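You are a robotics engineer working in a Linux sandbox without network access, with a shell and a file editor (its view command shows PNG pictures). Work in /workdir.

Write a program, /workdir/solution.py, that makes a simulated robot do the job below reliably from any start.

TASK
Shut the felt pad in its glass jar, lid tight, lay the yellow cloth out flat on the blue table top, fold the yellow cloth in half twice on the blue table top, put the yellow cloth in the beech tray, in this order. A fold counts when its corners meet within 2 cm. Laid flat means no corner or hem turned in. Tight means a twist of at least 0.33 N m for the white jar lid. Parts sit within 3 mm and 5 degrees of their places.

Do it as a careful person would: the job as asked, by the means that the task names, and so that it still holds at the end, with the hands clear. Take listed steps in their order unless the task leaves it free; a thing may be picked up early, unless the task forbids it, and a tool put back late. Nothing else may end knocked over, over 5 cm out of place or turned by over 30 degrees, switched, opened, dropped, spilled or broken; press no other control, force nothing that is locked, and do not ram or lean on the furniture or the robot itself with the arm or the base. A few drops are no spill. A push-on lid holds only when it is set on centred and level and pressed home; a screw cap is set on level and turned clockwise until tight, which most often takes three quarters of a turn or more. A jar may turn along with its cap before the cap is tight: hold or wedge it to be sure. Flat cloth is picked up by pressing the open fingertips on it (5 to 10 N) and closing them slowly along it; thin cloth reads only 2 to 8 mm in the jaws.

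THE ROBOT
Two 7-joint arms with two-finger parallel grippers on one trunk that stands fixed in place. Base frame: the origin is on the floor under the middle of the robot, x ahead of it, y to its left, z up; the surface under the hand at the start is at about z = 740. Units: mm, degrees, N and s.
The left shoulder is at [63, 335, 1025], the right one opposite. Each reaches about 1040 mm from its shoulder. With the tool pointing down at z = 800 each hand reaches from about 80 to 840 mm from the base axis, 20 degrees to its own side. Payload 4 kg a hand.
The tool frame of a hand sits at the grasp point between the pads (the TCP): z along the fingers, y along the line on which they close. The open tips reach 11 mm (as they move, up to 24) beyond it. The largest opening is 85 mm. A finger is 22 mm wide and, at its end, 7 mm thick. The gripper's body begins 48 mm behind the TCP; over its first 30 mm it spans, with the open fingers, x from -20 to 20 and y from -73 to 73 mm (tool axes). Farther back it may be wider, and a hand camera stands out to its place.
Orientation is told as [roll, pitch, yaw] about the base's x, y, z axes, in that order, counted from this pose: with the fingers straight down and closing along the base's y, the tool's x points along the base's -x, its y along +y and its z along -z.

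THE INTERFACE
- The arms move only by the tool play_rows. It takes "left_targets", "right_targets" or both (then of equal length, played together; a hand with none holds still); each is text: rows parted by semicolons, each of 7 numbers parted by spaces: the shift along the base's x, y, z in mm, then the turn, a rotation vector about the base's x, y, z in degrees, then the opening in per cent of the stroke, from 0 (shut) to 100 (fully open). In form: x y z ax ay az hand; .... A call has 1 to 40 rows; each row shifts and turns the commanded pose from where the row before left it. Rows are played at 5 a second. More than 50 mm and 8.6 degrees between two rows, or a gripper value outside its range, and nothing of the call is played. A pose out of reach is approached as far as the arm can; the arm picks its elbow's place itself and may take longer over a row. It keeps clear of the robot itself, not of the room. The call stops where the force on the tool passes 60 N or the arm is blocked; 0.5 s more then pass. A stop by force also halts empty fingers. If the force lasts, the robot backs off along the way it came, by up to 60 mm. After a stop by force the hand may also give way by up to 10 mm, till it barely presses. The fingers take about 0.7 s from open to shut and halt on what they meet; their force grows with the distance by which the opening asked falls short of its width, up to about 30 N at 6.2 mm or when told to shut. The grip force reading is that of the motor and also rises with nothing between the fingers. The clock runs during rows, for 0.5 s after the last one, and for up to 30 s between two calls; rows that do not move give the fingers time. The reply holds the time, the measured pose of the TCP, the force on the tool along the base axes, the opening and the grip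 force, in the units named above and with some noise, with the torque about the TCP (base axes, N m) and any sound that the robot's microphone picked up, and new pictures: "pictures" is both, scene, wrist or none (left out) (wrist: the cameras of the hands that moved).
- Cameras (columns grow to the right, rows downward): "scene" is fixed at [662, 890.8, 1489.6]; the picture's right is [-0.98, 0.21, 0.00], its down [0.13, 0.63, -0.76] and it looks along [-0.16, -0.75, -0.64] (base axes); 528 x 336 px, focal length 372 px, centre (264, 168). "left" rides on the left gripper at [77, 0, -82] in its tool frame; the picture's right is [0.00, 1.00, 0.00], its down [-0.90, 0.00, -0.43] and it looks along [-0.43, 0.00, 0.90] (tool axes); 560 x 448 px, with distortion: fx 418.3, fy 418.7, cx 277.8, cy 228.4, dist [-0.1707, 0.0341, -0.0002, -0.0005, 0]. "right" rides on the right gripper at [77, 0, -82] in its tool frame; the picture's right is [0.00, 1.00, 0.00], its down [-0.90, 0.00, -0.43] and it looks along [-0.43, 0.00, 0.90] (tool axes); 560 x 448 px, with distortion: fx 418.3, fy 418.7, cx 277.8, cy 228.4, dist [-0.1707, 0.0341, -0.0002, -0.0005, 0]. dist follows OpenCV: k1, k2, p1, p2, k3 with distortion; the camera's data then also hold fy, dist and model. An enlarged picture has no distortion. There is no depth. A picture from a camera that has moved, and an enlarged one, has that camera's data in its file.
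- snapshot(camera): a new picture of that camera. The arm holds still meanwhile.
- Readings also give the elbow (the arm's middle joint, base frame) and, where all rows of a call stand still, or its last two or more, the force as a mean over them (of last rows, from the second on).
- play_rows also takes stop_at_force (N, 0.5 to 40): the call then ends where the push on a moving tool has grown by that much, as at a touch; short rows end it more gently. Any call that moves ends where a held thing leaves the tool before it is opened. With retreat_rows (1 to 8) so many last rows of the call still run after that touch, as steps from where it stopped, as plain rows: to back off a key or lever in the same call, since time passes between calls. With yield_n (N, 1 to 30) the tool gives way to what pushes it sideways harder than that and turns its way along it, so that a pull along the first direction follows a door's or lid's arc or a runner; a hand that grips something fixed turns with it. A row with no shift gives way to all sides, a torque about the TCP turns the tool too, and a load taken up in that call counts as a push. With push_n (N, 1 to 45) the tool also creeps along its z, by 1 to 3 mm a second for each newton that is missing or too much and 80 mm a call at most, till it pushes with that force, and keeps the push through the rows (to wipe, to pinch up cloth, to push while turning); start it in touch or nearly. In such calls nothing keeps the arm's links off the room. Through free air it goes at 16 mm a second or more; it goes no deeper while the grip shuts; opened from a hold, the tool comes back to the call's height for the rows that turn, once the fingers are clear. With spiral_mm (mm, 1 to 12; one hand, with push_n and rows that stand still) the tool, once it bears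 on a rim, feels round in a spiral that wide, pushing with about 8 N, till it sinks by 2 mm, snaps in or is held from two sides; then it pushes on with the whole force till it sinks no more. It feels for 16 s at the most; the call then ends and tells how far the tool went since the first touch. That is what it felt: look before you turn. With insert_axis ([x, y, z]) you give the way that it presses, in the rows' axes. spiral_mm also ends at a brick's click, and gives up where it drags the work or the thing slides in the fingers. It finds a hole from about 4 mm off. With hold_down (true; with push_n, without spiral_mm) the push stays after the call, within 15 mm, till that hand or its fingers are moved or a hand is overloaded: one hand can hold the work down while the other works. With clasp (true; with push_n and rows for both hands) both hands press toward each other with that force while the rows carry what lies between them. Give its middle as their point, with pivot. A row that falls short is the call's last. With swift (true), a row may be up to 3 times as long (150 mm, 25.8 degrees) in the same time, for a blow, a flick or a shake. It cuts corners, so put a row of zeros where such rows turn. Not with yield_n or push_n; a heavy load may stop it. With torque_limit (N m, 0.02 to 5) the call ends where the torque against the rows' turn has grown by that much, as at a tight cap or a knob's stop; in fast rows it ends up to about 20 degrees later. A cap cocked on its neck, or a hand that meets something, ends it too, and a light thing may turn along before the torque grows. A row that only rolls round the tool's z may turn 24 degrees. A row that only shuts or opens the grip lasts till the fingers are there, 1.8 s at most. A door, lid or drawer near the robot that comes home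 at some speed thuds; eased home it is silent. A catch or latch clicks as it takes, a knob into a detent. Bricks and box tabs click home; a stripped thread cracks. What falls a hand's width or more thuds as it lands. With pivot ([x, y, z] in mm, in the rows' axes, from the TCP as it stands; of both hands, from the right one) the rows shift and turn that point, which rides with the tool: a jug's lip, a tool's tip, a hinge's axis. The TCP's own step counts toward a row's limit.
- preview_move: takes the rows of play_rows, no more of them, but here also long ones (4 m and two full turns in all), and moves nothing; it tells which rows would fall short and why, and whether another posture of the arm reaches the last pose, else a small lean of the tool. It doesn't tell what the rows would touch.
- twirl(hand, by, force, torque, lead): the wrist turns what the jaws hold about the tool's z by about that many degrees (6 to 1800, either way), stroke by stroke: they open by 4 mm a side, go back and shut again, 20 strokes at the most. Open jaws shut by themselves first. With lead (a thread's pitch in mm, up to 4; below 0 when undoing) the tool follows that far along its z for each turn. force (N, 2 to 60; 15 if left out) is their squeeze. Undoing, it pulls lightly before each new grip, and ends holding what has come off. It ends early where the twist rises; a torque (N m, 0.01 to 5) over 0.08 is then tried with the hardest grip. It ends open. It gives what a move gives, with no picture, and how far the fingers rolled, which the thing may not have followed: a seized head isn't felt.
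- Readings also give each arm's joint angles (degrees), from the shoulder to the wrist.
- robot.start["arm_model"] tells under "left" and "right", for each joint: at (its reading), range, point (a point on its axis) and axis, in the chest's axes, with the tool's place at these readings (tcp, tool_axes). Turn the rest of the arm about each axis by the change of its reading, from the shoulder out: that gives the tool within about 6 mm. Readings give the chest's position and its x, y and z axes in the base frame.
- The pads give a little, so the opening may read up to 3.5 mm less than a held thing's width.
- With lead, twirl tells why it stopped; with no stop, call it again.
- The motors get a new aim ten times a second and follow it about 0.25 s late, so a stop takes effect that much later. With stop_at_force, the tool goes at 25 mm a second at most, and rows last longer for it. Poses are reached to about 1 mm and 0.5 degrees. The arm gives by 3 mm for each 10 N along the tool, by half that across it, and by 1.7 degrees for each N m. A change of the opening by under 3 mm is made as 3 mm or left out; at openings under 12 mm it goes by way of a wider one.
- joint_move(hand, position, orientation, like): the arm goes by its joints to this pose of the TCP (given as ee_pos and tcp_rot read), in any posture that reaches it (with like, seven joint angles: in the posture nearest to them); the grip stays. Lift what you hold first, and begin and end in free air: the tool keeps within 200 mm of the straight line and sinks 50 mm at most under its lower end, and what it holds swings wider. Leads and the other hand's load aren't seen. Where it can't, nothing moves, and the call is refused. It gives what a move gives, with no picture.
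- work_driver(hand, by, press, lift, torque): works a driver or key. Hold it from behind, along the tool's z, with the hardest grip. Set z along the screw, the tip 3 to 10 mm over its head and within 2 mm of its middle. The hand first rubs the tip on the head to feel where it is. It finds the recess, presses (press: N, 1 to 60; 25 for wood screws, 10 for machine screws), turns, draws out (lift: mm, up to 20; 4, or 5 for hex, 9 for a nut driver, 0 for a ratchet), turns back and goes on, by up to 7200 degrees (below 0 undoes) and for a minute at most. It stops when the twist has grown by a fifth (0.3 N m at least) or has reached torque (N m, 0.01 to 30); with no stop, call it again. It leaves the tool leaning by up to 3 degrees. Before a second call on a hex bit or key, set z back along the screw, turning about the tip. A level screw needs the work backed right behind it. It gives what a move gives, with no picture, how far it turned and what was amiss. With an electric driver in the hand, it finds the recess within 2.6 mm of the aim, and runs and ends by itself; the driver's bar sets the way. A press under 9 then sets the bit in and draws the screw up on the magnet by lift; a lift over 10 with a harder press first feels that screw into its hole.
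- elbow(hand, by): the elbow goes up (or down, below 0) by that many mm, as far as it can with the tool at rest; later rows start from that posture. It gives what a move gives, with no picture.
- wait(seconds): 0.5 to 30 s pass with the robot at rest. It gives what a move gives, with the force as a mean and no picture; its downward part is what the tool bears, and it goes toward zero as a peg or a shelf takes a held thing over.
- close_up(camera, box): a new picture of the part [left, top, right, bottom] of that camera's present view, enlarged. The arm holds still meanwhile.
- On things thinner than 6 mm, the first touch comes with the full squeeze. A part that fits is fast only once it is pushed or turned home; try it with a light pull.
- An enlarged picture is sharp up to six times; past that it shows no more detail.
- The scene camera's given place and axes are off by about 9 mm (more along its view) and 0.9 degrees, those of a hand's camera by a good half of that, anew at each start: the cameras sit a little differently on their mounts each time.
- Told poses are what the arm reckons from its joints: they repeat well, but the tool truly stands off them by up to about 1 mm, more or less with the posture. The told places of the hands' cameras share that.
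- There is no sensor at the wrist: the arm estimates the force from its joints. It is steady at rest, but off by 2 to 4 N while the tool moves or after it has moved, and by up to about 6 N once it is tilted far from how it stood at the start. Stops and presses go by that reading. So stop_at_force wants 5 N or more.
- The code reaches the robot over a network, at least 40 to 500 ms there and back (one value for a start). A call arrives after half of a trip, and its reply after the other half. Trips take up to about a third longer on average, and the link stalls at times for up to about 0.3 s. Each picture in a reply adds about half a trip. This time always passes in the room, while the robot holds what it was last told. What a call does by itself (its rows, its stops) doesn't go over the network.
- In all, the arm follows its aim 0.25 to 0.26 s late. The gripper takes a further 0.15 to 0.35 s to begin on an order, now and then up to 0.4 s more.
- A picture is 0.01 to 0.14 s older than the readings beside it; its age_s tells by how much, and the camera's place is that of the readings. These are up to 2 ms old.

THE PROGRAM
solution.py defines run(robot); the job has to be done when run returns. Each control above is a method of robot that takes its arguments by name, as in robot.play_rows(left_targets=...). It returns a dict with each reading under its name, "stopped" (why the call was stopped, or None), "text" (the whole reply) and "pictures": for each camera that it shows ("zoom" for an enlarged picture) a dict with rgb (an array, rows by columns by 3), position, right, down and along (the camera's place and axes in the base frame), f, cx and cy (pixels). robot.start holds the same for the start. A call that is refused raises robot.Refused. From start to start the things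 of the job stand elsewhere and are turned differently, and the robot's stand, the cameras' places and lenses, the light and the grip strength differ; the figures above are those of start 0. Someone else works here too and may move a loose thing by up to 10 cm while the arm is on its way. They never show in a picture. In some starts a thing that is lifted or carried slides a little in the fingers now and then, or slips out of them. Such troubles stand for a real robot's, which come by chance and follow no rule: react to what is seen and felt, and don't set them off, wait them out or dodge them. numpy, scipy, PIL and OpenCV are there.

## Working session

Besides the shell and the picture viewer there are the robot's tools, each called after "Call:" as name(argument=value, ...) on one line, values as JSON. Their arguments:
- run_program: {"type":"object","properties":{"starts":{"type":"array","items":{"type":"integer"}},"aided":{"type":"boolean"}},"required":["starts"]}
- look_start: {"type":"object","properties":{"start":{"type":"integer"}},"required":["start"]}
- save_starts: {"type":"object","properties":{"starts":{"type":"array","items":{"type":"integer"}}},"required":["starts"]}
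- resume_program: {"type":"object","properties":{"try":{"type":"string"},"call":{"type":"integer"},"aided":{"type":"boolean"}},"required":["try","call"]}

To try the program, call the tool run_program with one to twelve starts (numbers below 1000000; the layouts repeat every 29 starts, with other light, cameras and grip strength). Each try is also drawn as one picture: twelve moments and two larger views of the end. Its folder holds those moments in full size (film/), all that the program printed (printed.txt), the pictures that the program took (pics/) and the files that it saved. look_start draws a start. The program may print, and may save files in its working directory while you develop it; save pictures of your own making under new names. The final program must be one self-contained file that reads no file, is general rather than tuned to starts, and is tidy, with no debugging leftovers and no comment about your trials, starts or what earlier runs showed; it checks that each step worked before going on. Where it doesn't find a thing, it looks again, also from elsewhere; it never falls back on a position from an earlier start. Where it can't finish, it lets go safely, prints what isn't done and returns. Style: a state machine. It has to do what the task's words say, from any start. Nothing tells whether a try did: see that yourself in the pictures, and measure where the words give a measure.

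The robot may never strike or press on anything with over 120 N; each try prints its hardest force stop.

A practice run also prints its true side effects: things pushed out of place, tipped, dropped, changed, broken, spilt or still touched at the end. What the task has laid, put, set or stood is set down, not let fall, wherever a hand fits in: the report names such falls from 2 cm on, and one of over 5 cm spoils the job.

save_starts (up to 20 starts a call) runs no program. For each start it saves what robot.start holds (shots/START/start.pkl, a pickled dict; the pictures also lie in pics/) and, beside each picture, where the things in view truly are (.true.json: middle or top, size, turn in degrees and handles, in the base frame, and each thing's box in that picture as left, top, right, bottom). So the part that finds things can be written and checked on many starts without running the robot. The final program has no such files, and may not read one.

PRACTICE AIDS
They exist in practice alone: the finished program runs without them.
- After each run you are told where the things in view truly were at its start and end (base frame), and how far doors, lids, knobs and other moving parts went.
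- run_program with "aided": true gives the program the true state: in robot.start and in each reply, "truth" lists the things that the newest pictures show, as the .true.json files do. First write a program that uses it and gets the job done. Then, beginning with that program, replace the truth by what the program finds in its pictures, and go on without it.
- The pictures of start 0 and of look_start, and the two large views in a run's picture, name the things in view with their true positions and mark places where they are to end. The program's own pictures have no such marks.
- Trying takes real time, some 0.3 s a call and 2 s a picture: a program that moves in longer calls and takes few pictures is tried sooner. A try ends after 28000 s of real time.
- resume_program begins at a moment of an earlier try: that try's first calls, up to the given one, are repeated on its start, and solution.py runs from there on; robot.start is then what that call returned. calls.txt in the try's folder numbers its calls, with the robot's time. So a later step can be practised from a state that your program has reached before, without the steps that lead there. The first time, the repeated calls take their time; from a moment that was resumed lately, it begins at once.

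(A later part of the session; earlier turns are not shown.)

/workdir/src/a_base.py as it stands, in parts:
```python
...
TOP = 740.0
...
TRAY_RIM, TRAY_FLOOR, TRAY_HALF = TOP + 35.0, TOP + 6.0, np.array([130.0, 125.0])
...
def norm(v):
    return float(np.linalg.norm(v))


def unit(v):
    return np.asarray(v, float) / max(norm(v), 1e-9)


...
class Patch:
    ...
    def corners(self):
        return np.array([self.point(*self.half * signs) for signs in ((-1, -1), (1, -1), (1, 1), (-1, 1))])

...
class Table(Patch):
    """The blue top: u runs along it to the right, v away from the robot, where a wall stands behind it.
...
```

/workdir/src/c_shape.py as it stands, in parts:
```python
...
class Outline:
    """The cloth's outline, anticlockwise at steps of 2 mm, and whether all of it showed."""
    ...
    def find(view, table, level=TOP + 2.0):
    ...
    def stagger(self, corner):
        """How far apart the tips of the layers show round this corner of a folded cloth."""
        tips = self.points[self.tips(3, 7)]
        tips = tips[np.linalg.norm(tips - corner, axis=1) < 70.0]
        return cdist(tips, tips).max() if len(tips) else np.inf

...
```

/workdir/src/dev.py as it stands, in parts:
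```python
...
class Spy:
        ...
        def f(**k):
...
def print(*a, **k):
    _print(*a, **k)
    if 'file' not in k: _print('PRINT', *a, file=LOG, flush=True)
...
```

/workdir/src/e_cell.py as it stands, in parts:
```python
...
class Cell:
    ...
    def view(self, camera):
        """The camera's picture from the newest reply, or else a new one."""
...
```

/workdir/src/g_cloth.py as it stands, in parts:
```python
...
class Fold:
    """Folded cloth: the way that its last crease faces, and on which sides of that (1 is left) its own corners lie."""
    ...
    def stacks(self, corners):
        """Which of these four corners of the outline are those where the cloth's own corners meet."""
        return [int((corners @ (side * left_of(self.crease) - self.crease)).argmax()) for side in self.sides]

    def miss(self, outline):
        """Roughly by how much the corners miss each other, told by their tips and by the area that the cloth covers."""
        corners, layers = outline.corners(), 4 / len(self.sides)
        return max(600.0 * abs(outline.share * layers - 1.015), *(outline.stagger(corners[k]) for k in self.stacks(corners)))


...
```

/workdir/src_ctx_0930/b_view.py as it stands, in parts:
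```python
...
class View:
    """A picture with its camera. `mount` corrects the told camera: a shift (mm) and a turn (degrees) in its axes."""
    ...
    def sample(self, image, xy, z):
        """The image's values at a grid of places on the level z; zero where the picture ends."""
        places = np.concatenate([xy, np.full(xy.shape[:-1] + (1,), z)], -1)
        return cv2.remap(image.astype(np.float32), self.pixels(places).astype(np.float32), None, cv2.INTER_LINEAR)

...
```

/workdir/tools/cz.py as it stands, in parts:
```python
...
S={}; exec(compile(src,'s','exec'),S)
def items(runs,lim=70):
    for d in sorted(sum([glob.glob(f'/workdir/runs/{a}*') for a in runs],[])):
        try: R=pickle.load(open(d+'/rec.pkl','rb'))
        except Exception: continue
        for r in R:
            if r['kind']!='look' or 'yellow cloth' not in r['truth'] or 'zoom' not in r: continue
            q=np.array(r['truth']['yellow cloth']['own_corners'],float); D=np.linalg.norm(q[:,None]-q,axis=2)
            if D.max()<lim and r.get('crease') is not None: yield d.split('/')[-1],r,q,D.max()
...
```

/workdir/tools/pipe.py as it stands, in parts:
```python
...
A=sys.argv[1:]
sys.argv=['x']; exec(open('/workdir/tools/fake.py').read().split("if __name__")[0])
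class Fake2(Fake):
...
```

```bash
cd /workdir; sed -n '/^def postures/,/^class Step/p' src/a_base.py; sed -n 352,361p runs/077_start221/log.txt | cut -c1-300
```

```text
def postures(side, poses):
    """For each pose, with the elbow up: whether the arm reaches it, its joint angles, and balls that enclose it."""
    p, axes = np.array([pose.p for pose in poses]), np.array([pose.axes for pose in poses])
    span = p - WRIST * axes[:, :, 2] - SHOULDER[side]
    d = np.linalg.norm(span, axis=1, keepdims=True)
    along = np.clip((UPPER_ARM ** 2 - FOREARM ** 2 + d * d) / (2 * d), 0.0, UPPER_ARM)
    upper = span / d * along + units(UP - span * span[:, 2:] / d ** 2) * np.sqrt(UPPER_ARM ** 2 - along ** 2)
    fore = units(span - upper)
    hinge = units(np.cross(UP, span))
    bend = units(np.cross(fore, axes[:, :, 2]))
    bend[(bend * hinge).sum(1) < -0.3] *= -1.0
    mirror = 1.0 if side == "left" else -1.0
    joints = np.column_stack([
        -mirror * np.degrees(np.arctan2(span[:, 1], span[:, 0])), turn_about(UP, upper, hinge), np.zeros(len(p)),
        turn_about(upper, fore, hinge), mirror * turn_about(hinge, bend, fore), turn_about(fore, axes[:, :, 2], bend),
        mirror * turn_about(-bend, axes[:, :, 1], axes[:, :, 2])])
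    reached = (d[:, 0] > 255.0) & (d[:, 0] < 722.0) & (np.abs(joints[:, [0, 5, 6]]) < [125.0, 110.0, 160.0]).all(1)
    links = [SHOULDER[side] + upper * part for part in (0.0, 0.2, 0.4, 0.6, 0.8, 1.0)]
    links += [SHOULDER[side] + upper + (span - upper) * part for part in (0.2, 0.4, 0.6, 0.8)]
    centres = np.concatenate([p[:, None] + np.einsum("nij,kj->nki", axes, HAND[:, :3]), np.stack(links, 1)], 1)
    return reached, joints, centres


def arm_gaps(left, right, tips=True):
    """The gap between the two arms, for each pairing of their sets of balls; with or without the fingertips."""
    apart = cdist(left.reshape(-1, 3), right.reshape(-1, 3)).reshape(len(left), len(RADII), len(right), len(RADII))
    skip = 0 if tips else 1
    return (apart - RADII[:, None, None] - RADII)[:, skip:, :, skip:].min(axis=(1, 3))


@dataclass
class Patch:
    """A level rectangle with the axes u and v."""
    centre: np.ndarray
    u: np.ndarray
    half: np.ndarray

    @property
    def v(self):
        return left_of(self.u)

    def point(self, u, v):
        return self.centre + u * self.u + v * self.v

    @property
    def corners(self):
        return np.array([self.point(*self.half * signs) for signs in ((-1, -1), (1, -1), (1, 1), (-1, 1))])

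    def local(self, xy):
        return (np.asarray(xy, float)[..., :2] - self.centre) @ np.array([self.u, self.v]).T

    def margin(self, xy):
        """How far inside of the edges the outermost of these points lies."""
        return float((self.half - np.abs(self.local(xy))).min())

    def grid(self, step, border=0.0):
        """Places all over it, in columns along u and rows along v."""
        u, v = np.meshgrid(*(np.arange(-size, size + 1e-6, step) for size in self.half + border))
        return self.centre + u[..., None] * self.u + v[..., None] * self.v

    @staticmethod
    def around(points):
        """The smallest one round the points, with u along its longer side."""
        centre, size, angle = cv2.minAreaRect(np.asarray(points, np.float32))
        return Patch(np.array(centre), ray(angle + 90.0 * (size[0] < size[1])), np.array([max(size), min(size)]) / 2)


@dataclass
class Table(Patch):
    """The blue top: u runs along it to the right, v away from the robot, where a wall stands behind it.
    What the hands have to keep off is given as upright cylinders: x, y, top, radius."""
    things: np.ndarray = field(default_factory=lambda: np.zeros((0, 4)))

    @staticmethod
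    def around(points):
        top = Patch.around(points)
        return Table(top.centre, top.u if top.v @ top.centre > 0 else -top.u, top.half)

    def room(self, centres, radii):
        """For each set of balls, its distance from the nearest of the things."""
        if not len(self.things):
            return np.full(len(centres), np.inf)
        beside = cdist(centres.reshape(-1, 3)[:, :2], self.things[:, :2]).reshape(*centres.shape[:2], -1) - self.things[:, 3]
        above = centres[:, :, 2:] - self.things[:, 2]
        return (np.hypot(np.maximum(beside, 0.0), np.maximum(above, 0.0)) - radii[:, None]).min(axis=(1, 2))

    def possible(self, side, poses, gap=0.0):
        """Those of the poses that the arm reaches without touching anything, the cheapest first, and the balls for each."""
        if not poses:
            return [], []
        reached, joints, balls = postures(side, poses)
        off_wall = (self.local(balls)[:, :, 1] + RADII).max(1) < self.half[1] + 6.0
        off_top = (balls[:, 1:, 2] - RADII[1:]).min(1) > TOP + 2.0
        off_stand = ((np.dstack([balls[:, :, 0], np.abs(balls[:, :, 1]), balls[:, :, 2]]) - STAND).max(2) > RADII).all(1)
        off_post = (np.linalg.norm(balls[:, :, :2], axis=2) > RADII + POST).all(1)
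        kept = np.flatnonzero(reached & off_wall & off_top & off_stand & off_post)
        if not len(kept):
            return [], []
        fingers = np.array([[0.0, k * (gap / 2 + out), tip_length(gap) - back] for k in (-1, 1) for out, back in ((2, 9), (10, 36))])
        centres = np.array([poses[i].p + fingers @ poses[i].axes.T for i in kept])
        room = self.room(np.concatenate([centres, balls[kept, 1:len(HAND)]], 1),
                         np.concatenate([[10.0, 15.0, 10.0, 15.0], HAND[1:, 3]]))
        costs = np.maximum(0.0, [20.0 - room, 38.0 - joints[kept, 3], 0.8 * (joints[kept, 0] - 65.0)]).sum(0)
        found = [(replace(poses[i], cost=poses[i].cost + cost), i) for i, cost, free in zip(kept, costs, room) if free > 1.0]
        found.sort(key=lambda item: item[0].cost)
        return [pose for pose, _ in found], balls[[i for _, i in found]]

    def rest(self, side):
        """Where an arm waits, out to its own side."""
        out = 1.0 if side == "left" else -1.0
        way = out * (25.0 + 1.3 * max(0.0, out * bearing(self.v)))
        return Pose(at(SHOULDER[side][:2] + 390.0 * ray(way), 1060.0), way)

    def first(self, side, poses, gap=0.0):
        """The cheapest possible one of the poses, with the other arm at rest; or None."""
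        poses, balls = self.possible(side, list(poses), gap)
        resting = postures(OTHER[side], [self.rest(OTHER[side])])[2]
        return next((pose for pose, arm in zip(poses, balls) if arm_gaps(arm[None], resting)[0, 0] > 20.0), None)

    def clear(self, side, pose):
        """The pose taken up and back to where the hand can travel and turn."""
        back = max(0.0, self.local(pose.p)[1] - self.half[1] + 150.0)
        pose = pose.shifted(at(-back * self.v, max(0.0, TRAVEL - pose.p[2])))
        span = pose.p - WRIST * pose.axes[:, 2] - SHOULDER[side]
        return pose.shifted(at(-unit(span[:2]) * 1.2 * max(0.0, norm(span) - 712.0), 0.0))

    def way(self, side, start, goal, gap=STROKE):
        """The steps from one pose to another by way of free air."""
        return [Step(self.clear(side, start)), Step(self.clear(side, goal), gap, unwind=True), Step(goal)]

    def choose(self, offers, gap=0.0, apart=12.0):
        """Of the poses on offer for one or both hands, the cheapest that keep the arms apart and uncrossed; or None."""
        if len(offers) == 1:
            found = {side: self.first(side, poses, gap) for side, poses in offers.items()}
            return found if all(found.values()) else None
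        found = {side: self.possible(side, poses, gap) for side, poses in offers.items()}
        if not all(poses for poses, _ in found.values()):
            return None
        (left, left_balls), (right, right_balls) = ((found[side][0][:28], found[side][1][:28]) for side in SIDES)
        gaps = arm_gaps(left_balls, right_balls)
        cost = np.add.outer([pose.cost for pose in left], [pose.cost for pose in right])
        crossed = np.subtract.outer([pose.p[1] for pose in left], [pose.p[1] for pose in right]) < -120.0
        cost = cost + 0.6 * np.clip(apart + 30.0 - gaps, 0.0, None) + 1e6 * ((gaps < apart) | crossed)
        i, j = np.unravel_index(cost.argmin(), cost.shape)
        return None if cost[i, j] >= 1e6 else {"left": left[i], "right": right[j]}


# ---------------------------------------------------------------- motion

@dataclass
class Step:
  LOOK share 0.842 whole True flat False sides [297. 329. 374. 351.] miss None TRUE open 0.84 top 761.0 q [[453, 316, 741], [485, -35, 741], [777, -11, 744], [827, 307, 743]] sides [352, 293, 321, 374] diag 460,483
[311] Nones close_up _look<flatten {'camera': 'left', 'box': [123, 79, 450, 395]}
[313] 827.3s 11r retire<rehearse  |l [ 416.2  500.2 1059.5] h25 l[0 0] F[-1.6 -1.1 -1. ] Mz0.09 gap 85.1/0
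  JOINTS left False [-21.1, 12.0, 6.1, 90.4, -1.6, 77.8, 2.5]
  JOINTS right False [-39.5, 12.9, -17.6, 90.0, 4.0, 77.6, -3.7]
[314] PREVIEW rehearse<touch left : row 7 (row 7: joint 4 at its end (1 is at the shoulder); short by 22.0 mm and 0.0 degrees)
  JOINTS left False [-21.1, 12.0, 6.1, 90.4, -1.6, 77.8, 2.5]
  JOINTS right False [-39.5, 12.9, -17.6, 90.0, 4.0, 77.6, -3.7]
[315] PREVIEW rehearse<touch left : row 6, 7 (row 6: joint 4 at its end (1 is at the shoulder); short by 24.0 mm and 0.0 degrees)
  JOINTS left False [-21.1, 12.0, 6.1, 90.4, -1.6, 77.8, 2.5]
```

```bash
cd /workdir; cat > tools/ms.py <<'E'
import sys; sys.path.insert(0,'/workdir/tools')
from cz import *
globals().update({k:v for k,v in S.items() if not k.startswith('__')})
def steps(view,outline,level,corner,inward,along):
    x,y=np.meshgrid(np.arange(-6.0,66.0,0.5),np.arange(0.0,56.0,1.0))
    best=np.zeros(x.shape[1]); 
    inside=ndimage.binary_erosion(ndimage.binary_closing(view.yellow,iterations=2),iterations=1)
    for slope in np.linspace(-0.24,0.24,13):
        xy=corner+(x+slope*(y+8))[...,None]*inward+(y+14)[...,None]*along
        light=view.sample(view.light,xy,level); ok=ndimage.minimum_filter1d(view.sample(inside,xy,level),9,axis=1)>0.9
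        g=ndimage.gaussian_filter1d(light,2.0,axis=1,order=1)*2
        sc=np.percentile(g*ok,35,axis=0)
        best=np.maximum(best,sc)
    return x[0],best
rows=[]
for d,r,q,m in items(sys.argv[1:]):
    v=View(r['zoom'],r['view']['mount'],r['view']['cast']); T=Table(*r['top']); tray=q[:,2].min()>745; level=(TRAY_FLOOR if tray else TOP)+5
    o=Outline.find(v,T,level)
    if o is None: continue
    c=o.corners(); f=Fold(r['crease'],r['sides']); k=f.stacks(c)[0]
    nb=sorted([c[k-1],c[k-3]],key=lambda p:-(p-c[k])@f.crease); ea,eb=[unit(p-c[k]) for p in nb]; L,W=[norm(p-c[k]) for p in nb]
    Q=(q[:,:2]-c[k])@np.array([ea,eb]).T; Q=Q[np.argsort(-q[:,2])]
    out=[]
    for e1,e2 in ((ea,eb),(eb,ea)):
        x,b=steps(v,o,level,c[k],e1,e2); pk=np.flatnonzero((b==ndimage.maximum_filter1d(b,7))&(b>0.005))
        out.append(' '.join(f'{x[i]:.0f}:{b[i]*1000:.0f}' for i in pk))
    print(f"{d[:3]}{d[9:]}:{r['n']} {'T' if tray else ' '} true {m:.0f} old {f.miss(o):.0f} stag {o.stagger(c[k]):.0f} L {L:.0f} W {W:.0f} sh {o.share*4:.3f} a{Q[:,0].round().astype(int).tolist()} b{Q[:,1].round().astype(int).tolist()} | {out[0]} | {out[1]}")
E
python tools/ms.py 06 07 2>&1 | sed 's/, /,/g' | sort -t' ' -k1,1 | cut -c1-190
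```

```text
                                      ~^^^^^^^^^
    c=o.corners(); f=Fold(r['crease'],r['sides']); k=f.stacks(c)[0]
  File "/workdir/tools/ms.py",line 20,in <module>
KeyError: 'sides'
Traceback (most recent call last):
```

```bash
cd /workdir; sed -i "s/f=Fold(r\['crease'\],r\['sides'\]); k=f.stacks(c)\[0\]/k=int(np.linalg.norm(c-q[:,:2].mean(0),axis=1).argmin()); f=Fold(r['crease'],(np.sign((c[k]-c.mean(0))@left_of(r['crease'])),))/" tools/ms.py; python tools/ms.py 06 07 2>&1 | sed 's/, /,/g' | cut -c1-190
```

```text
0613:48   true 14 old 14 stag 14 L 177 W 193 sh 1.013 a[6,5,-1,9] b[-1,7,11,7] | 4:8 | 
062101:289   true 56 old 56 stag 56 L 206 W 174 sh 1.103 a[21,39,-2,35] b[0,-23,13,-18] | 31:68 | 20:5
062102:260   true 37 old 28 stag 28 L 184 W 192 sh 1.048 a[17,31,24,-2] b[4,25,-4,7] |  | 8:88
062102:280 T true 36 old 12 stag 0 L 179 W 190 sh 1.035 a[24,8,0,9] b[24,4,-2,0] |  | 62:6
062105:498   true 18 old 12 stag 10 L 176 W 189 sh 0.995 a[8,18,10,1] b[0,-2,-2,3] | 6:18 | 
062105:518 T true 14 old 3 stag 0 L 184 W 191 sh 1.010 a[10,5,-1,10] b[3,5,0,-2] | 9:60 | 4:110
062112:297   true 24 old 24 stag 24 L 189 W 192 sh 1.052 a[15,13,19,-3] b[-1,3,5,14] | 16:42 | 
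062112:317 T true 34 old 33 stag 33 L 194 W 191 sh 1.054 a[-2,25,28,19] b[11,1,-2,5] | 24:44 | 40:5 48:5
06287:215   true 24 old 24 stag 24 L 197 W 183 sh 1.052 a[20,0,18,6] b[1,12,9,12] | 18:65 27:5 | 
06287:235 T true 45 old 37 stag 37 L 200 W 181 sh 1.058 a[6,7,8,33] b[15,12,6,-1] | 11:6 21:6 24:6 31:71 33:78 39:10 42:8 51:5 | 8:10 12:7
06288:216   true 21 old 17 stag 17 L 182 W 188 sh 1.024 a[17,13,0,15] b[-1,0,10,0] | 16:46 | 
06288:237 T true 40 old 24 stag 14 L 195 W 187 sh 1.054 a[38,34,0,11] b[-1,0,9,2] | 37:46 | 7:7 9:7 17:6
06292:267   true 62 old 59 stag 59 L 192 W 176 sh 1.060 a[1,17,53,0] b[10,-2,-16,15] | 14:32 21:6 | 
06292:288 T true 41 old 41 stag 41 L 187 W 193 sh 1.058 a[-8,3,-11,12] b[27,15,31,-1] | 2:29 | 16:103 18:84
06295:219   true 13 old 1 stag 0 L 178 W 188 sh 1.017 a[4,1,2,12] b[2,-1,3,5] | 4:34 | 4:33
06295:239 T true 11 old 18 stag 0 L 186 W 188 sh 1.045 a[9,0,1,9] b[3,0,1,4] | 10:56 18:9 | 2:41 47:6
06298:200   true 35 old 34 stag 34 L 185 W 187 sh 1.023 a[26,0,2,24] b[-10,11,15,1] |  | 10:36
06298:220 T true 36 old 37 stag 37 L 194 W 195 sh 1.052 a[4,16,25,12] b[25,18,-1,8] | 16:53 19:46 | 16:60 25:10
06792:43   true 15 old 13 stag 13 L 190 W 180 sh 1.015 a[11,3,6,18] b[-1,6,8,4] | 10:28 15:5 | 
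06792:68 T true 18 old 17 stag 17 L 195 W 180 sh 1.006 a[17,0,6,10] b[0,6,6,6] | 16:35 | 
068119:500   true 15 old 9 stag 9 L 175 W 188 sh 1.007 a[3,-1,5,14] b[1,7,4,4] | 5:25 | 
068119:527   true 14 old 110 stag 0 L 151 W 189 sh 0.832 a[-1,-1,2,11] b[5,9,5,5] | 2:16 53:11 56:13 60:14 62:14 | 
068122:256   true 21 old 11 stag 11 L 176 W 193 sh 1.016 a[5,-1,2,17] b[3,7,0,-2] | 6:28 | 4:47
068122:277 T true 28 old 21 stag 0 L 190 W 191 sh 1.050 a[27,8,-1,14] b[2,11,0,1] | 10:32 16:5 29:34 | 
068135:424   true 38 old 40 stag 37 L 177 W 211 sh 1.081 a[20,-3,1,13] b[-2,25,24,1] | 11:11 13:13 20:25 | 
069122:34   true 9 old 1 stag 0 L 178 W 189 sh 1.013 a[0,-2,-1,7] b[0,1,0,0] |  | 
069122:46   true 9 old 1 stag 0 L 179 W 189 sh 1.017 a[1,-2,0,7] b[-1,1,0,0] |  | 
069122:58   true 9 old 2 stag 0 L 179 W 188 sh 1.018 a[2,-1,-1,8] b[0,1,0,1] |  | 
069122:70   true 9 old 3 stag 0 L 180 W 189 sh 1.020 a[2,-2,-1,7] b[0,2,1,0] |  | 
069122:82   true 9 old 1 stag 0 L 179 W 188 sh 1.017 a[2,-1,0,7] b[0,1,0,1] |  | 
069122:94   true 9 old 0 stag 0 L 179 W 187 sh 1.016 a[2,-1,0,7] b[0,1,0,1] |  | 
069122:106   true 9 old 1 stag 0 L 179 W 187 sh 1.013 a[1,-1,0,7] b[-1,1,0,0] |  | 
069122:118   true 9 old 2 stag 0 L 178 W 187 sh 1.012 a[1,-1,0,7] b[0,1,-1,0] |  | 
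069122:130   true 9 old 2 stag 0 L 178 W 187 sh 1.012 a[1,-1,0,7] b[0,1,-1,0] |  | 
069122:142   true 10 old 2 stag 0 L 178 W 186 sh 1.012 a[0,-2,-1,7] b[-1,0,-2,-1] | 41:5 | 
069122:154   true 9 old 1 stag 0 L 179 W 187 sh 1.016 a[1,-1,0,8] b[0,0,0,-1] |  | 
069122:166   true 9 old 4 stag 0 L 180 W 186 sh 1.022 a[1,-1,0,7] b[1,1,-1,0] |  | 
071122:30   true 30 old 30 stag 30 L 174 W 197 sh 1.008 a[2,26,-1,6] b[7,-3,9,1] |  | 7:63 15:6
072122:30   true 30 old 18 stag 18 L 173 W 195 sh 1.007 a[-1,11,3,26] b[10,-2,11,-1] |  | 10:64
074147:590   true 60 old 32 stag 23 L 202 W 185 sh 1.068 a[16,-1,-4,56] b[1,18,20,30] | 12:59 24:5 | 
074150:272   true 18 old 17 stag 0 L 176 W 187 sh 0.987 a[2,-1,2,17] b[5,1,6,1] |  | 
074150:293 T true 19 old 11 stag 0 L 183 W 188 sh 0.996 a[18,1,1,12] b[7,-1,1,-1] | 12:41 14:57 16:56 | 4:43 12:9 16:6
077204:489   true 21 old 19 stag 11 L 187 W 191 sh 1.046 a[10,-1,18,5] b[7,6,-1,0] | 10:28 | 8:40
077204:509 T true 39 old 41 stag 41 L 190 W 188 sh 1.035 a[35,-1,13,3] b[-4,11,3,3] | 33:30 | 6:11 12:8 14:7 18:8
077205:605   true 60 old 71 stag 58 L 198 W 185 sh 1.134 a[49,15,-1,58] b[-31,-3,1,-8] | 36:42 | 
077207:397   true 26 old 30 stag 30 L 185 W 194 sh 1.053 a[18,9,1,14] b[28,4,14,6] | 6:28 | 
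077207:420 T true 25 old 16 stag 0 L 182 W 192 sh 1.041 a[19,4,2,8] b[23,2,10,2] | 3:24 10:7 14:6 16:6 | 
077212:365   true 33 old 27 stag 0 L 191 W 191 sh 1.060 a[22,2,0,25] b[4,-1,7,7] | 16:32 18:33 | 4:8
077212:783   true 19 old 11 stag 11 L 185 W 188 sh 1.027 a[9,1,-1,18] b[-3,2,4,3] | 8:37 20:6 | 
077212:804 T true 23 old 6 stag 0 L 192 W 186 sh 1.026 a[21,3,1,18] b[-2,2,1,0] | 18:28 | 23:5 26:6
077216:307   true 32 old 27 stag 27 L 194 W 188 sh 1.056 a[28,0,2,26] b[1,7,10,2] | 22:66 | 58:6
077219:401   true 44 old 42 stag 42 L 193 W 194 sh 1.062 a[1,18,1,40] b[9,1,12,-8] |  | 7:58 14:6
077221:229   true 13 old 10 stag 10 L 182 W 188 sh 1.025 a[6,-1,1,12] b[0,2,3,-1] | 4:40 | 
077221:250 T true 13 old 3 stag 0 L 183 W 190 sh 1.020 a[13,1,2,10] b[3,2,1,-3] | 8:34 20:5 | 3:73
077221:416   true 15 old 17 stag 17 L 182 W 192 sh 1.038 a[4,-1,12,-1] b[6,7,-1,7] | 4:49 17:5 | 4:76
077221:437 T true 13 old 10 stag 0 L 181 W 189 sh 1.031 a[2,1,1,12] b[0,0,1,-3] | 3:10 12:5 | 
077223:314   true 45 old 63 stag 20 L 200 W 185 sh 1.120 a[47,5,38,21] b[2,15,6,4] | 31:7 38:30 42:36 | 
077224:254   true 22 old 26 stag 22 L 189 W 193 sh 1.058 a[20,0,4,16] b[-1,8,6,4] | 18:34 | 50:6
077224:275 T true 58 old 57 stag 57 L 204 W 187 sh 1.099 a[1,1,55,11] b[5,0,-14,-2] | 2:7 6:6 12:7 16:7 18:7 22:6 48:83 | 4:12 6:11 12:6 16:5 18:6 40:6
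077224:551   true 27 old 19 stag 19 L 188 W 185 sh 1.038 a[18,-1,18,0] b[-3,1,10,16] | 18:46 | 10:6 12:7 24:5 44:5 48:6
077224:572 T true 29 old 8 stag 0 L 191 W 189 sh 1.028 a[22,15,1,-1] b[-1,1,1,13] | 18:33 | 15:5 17:5
077224:708   true 64 old 67 stag 63 L 200 W 187 sh 1.126 a[37,51,-1,13] b[-32,-32,4,7] | 29:10 36:12 50:5 | 24:5
077225:527   true 57 old 65 stag 56 L 189 W 195 sh 1.123 a[-2,40,0,2] b[26,-13,30,2] | 37:7 43:72 46:75 62:5 | 27:7
```

```bash
cd /workdir; W=190 C=10 python tools/show.py 077_start221 077_start204 2>&1 | tail -2
```

```text
(no output)
```

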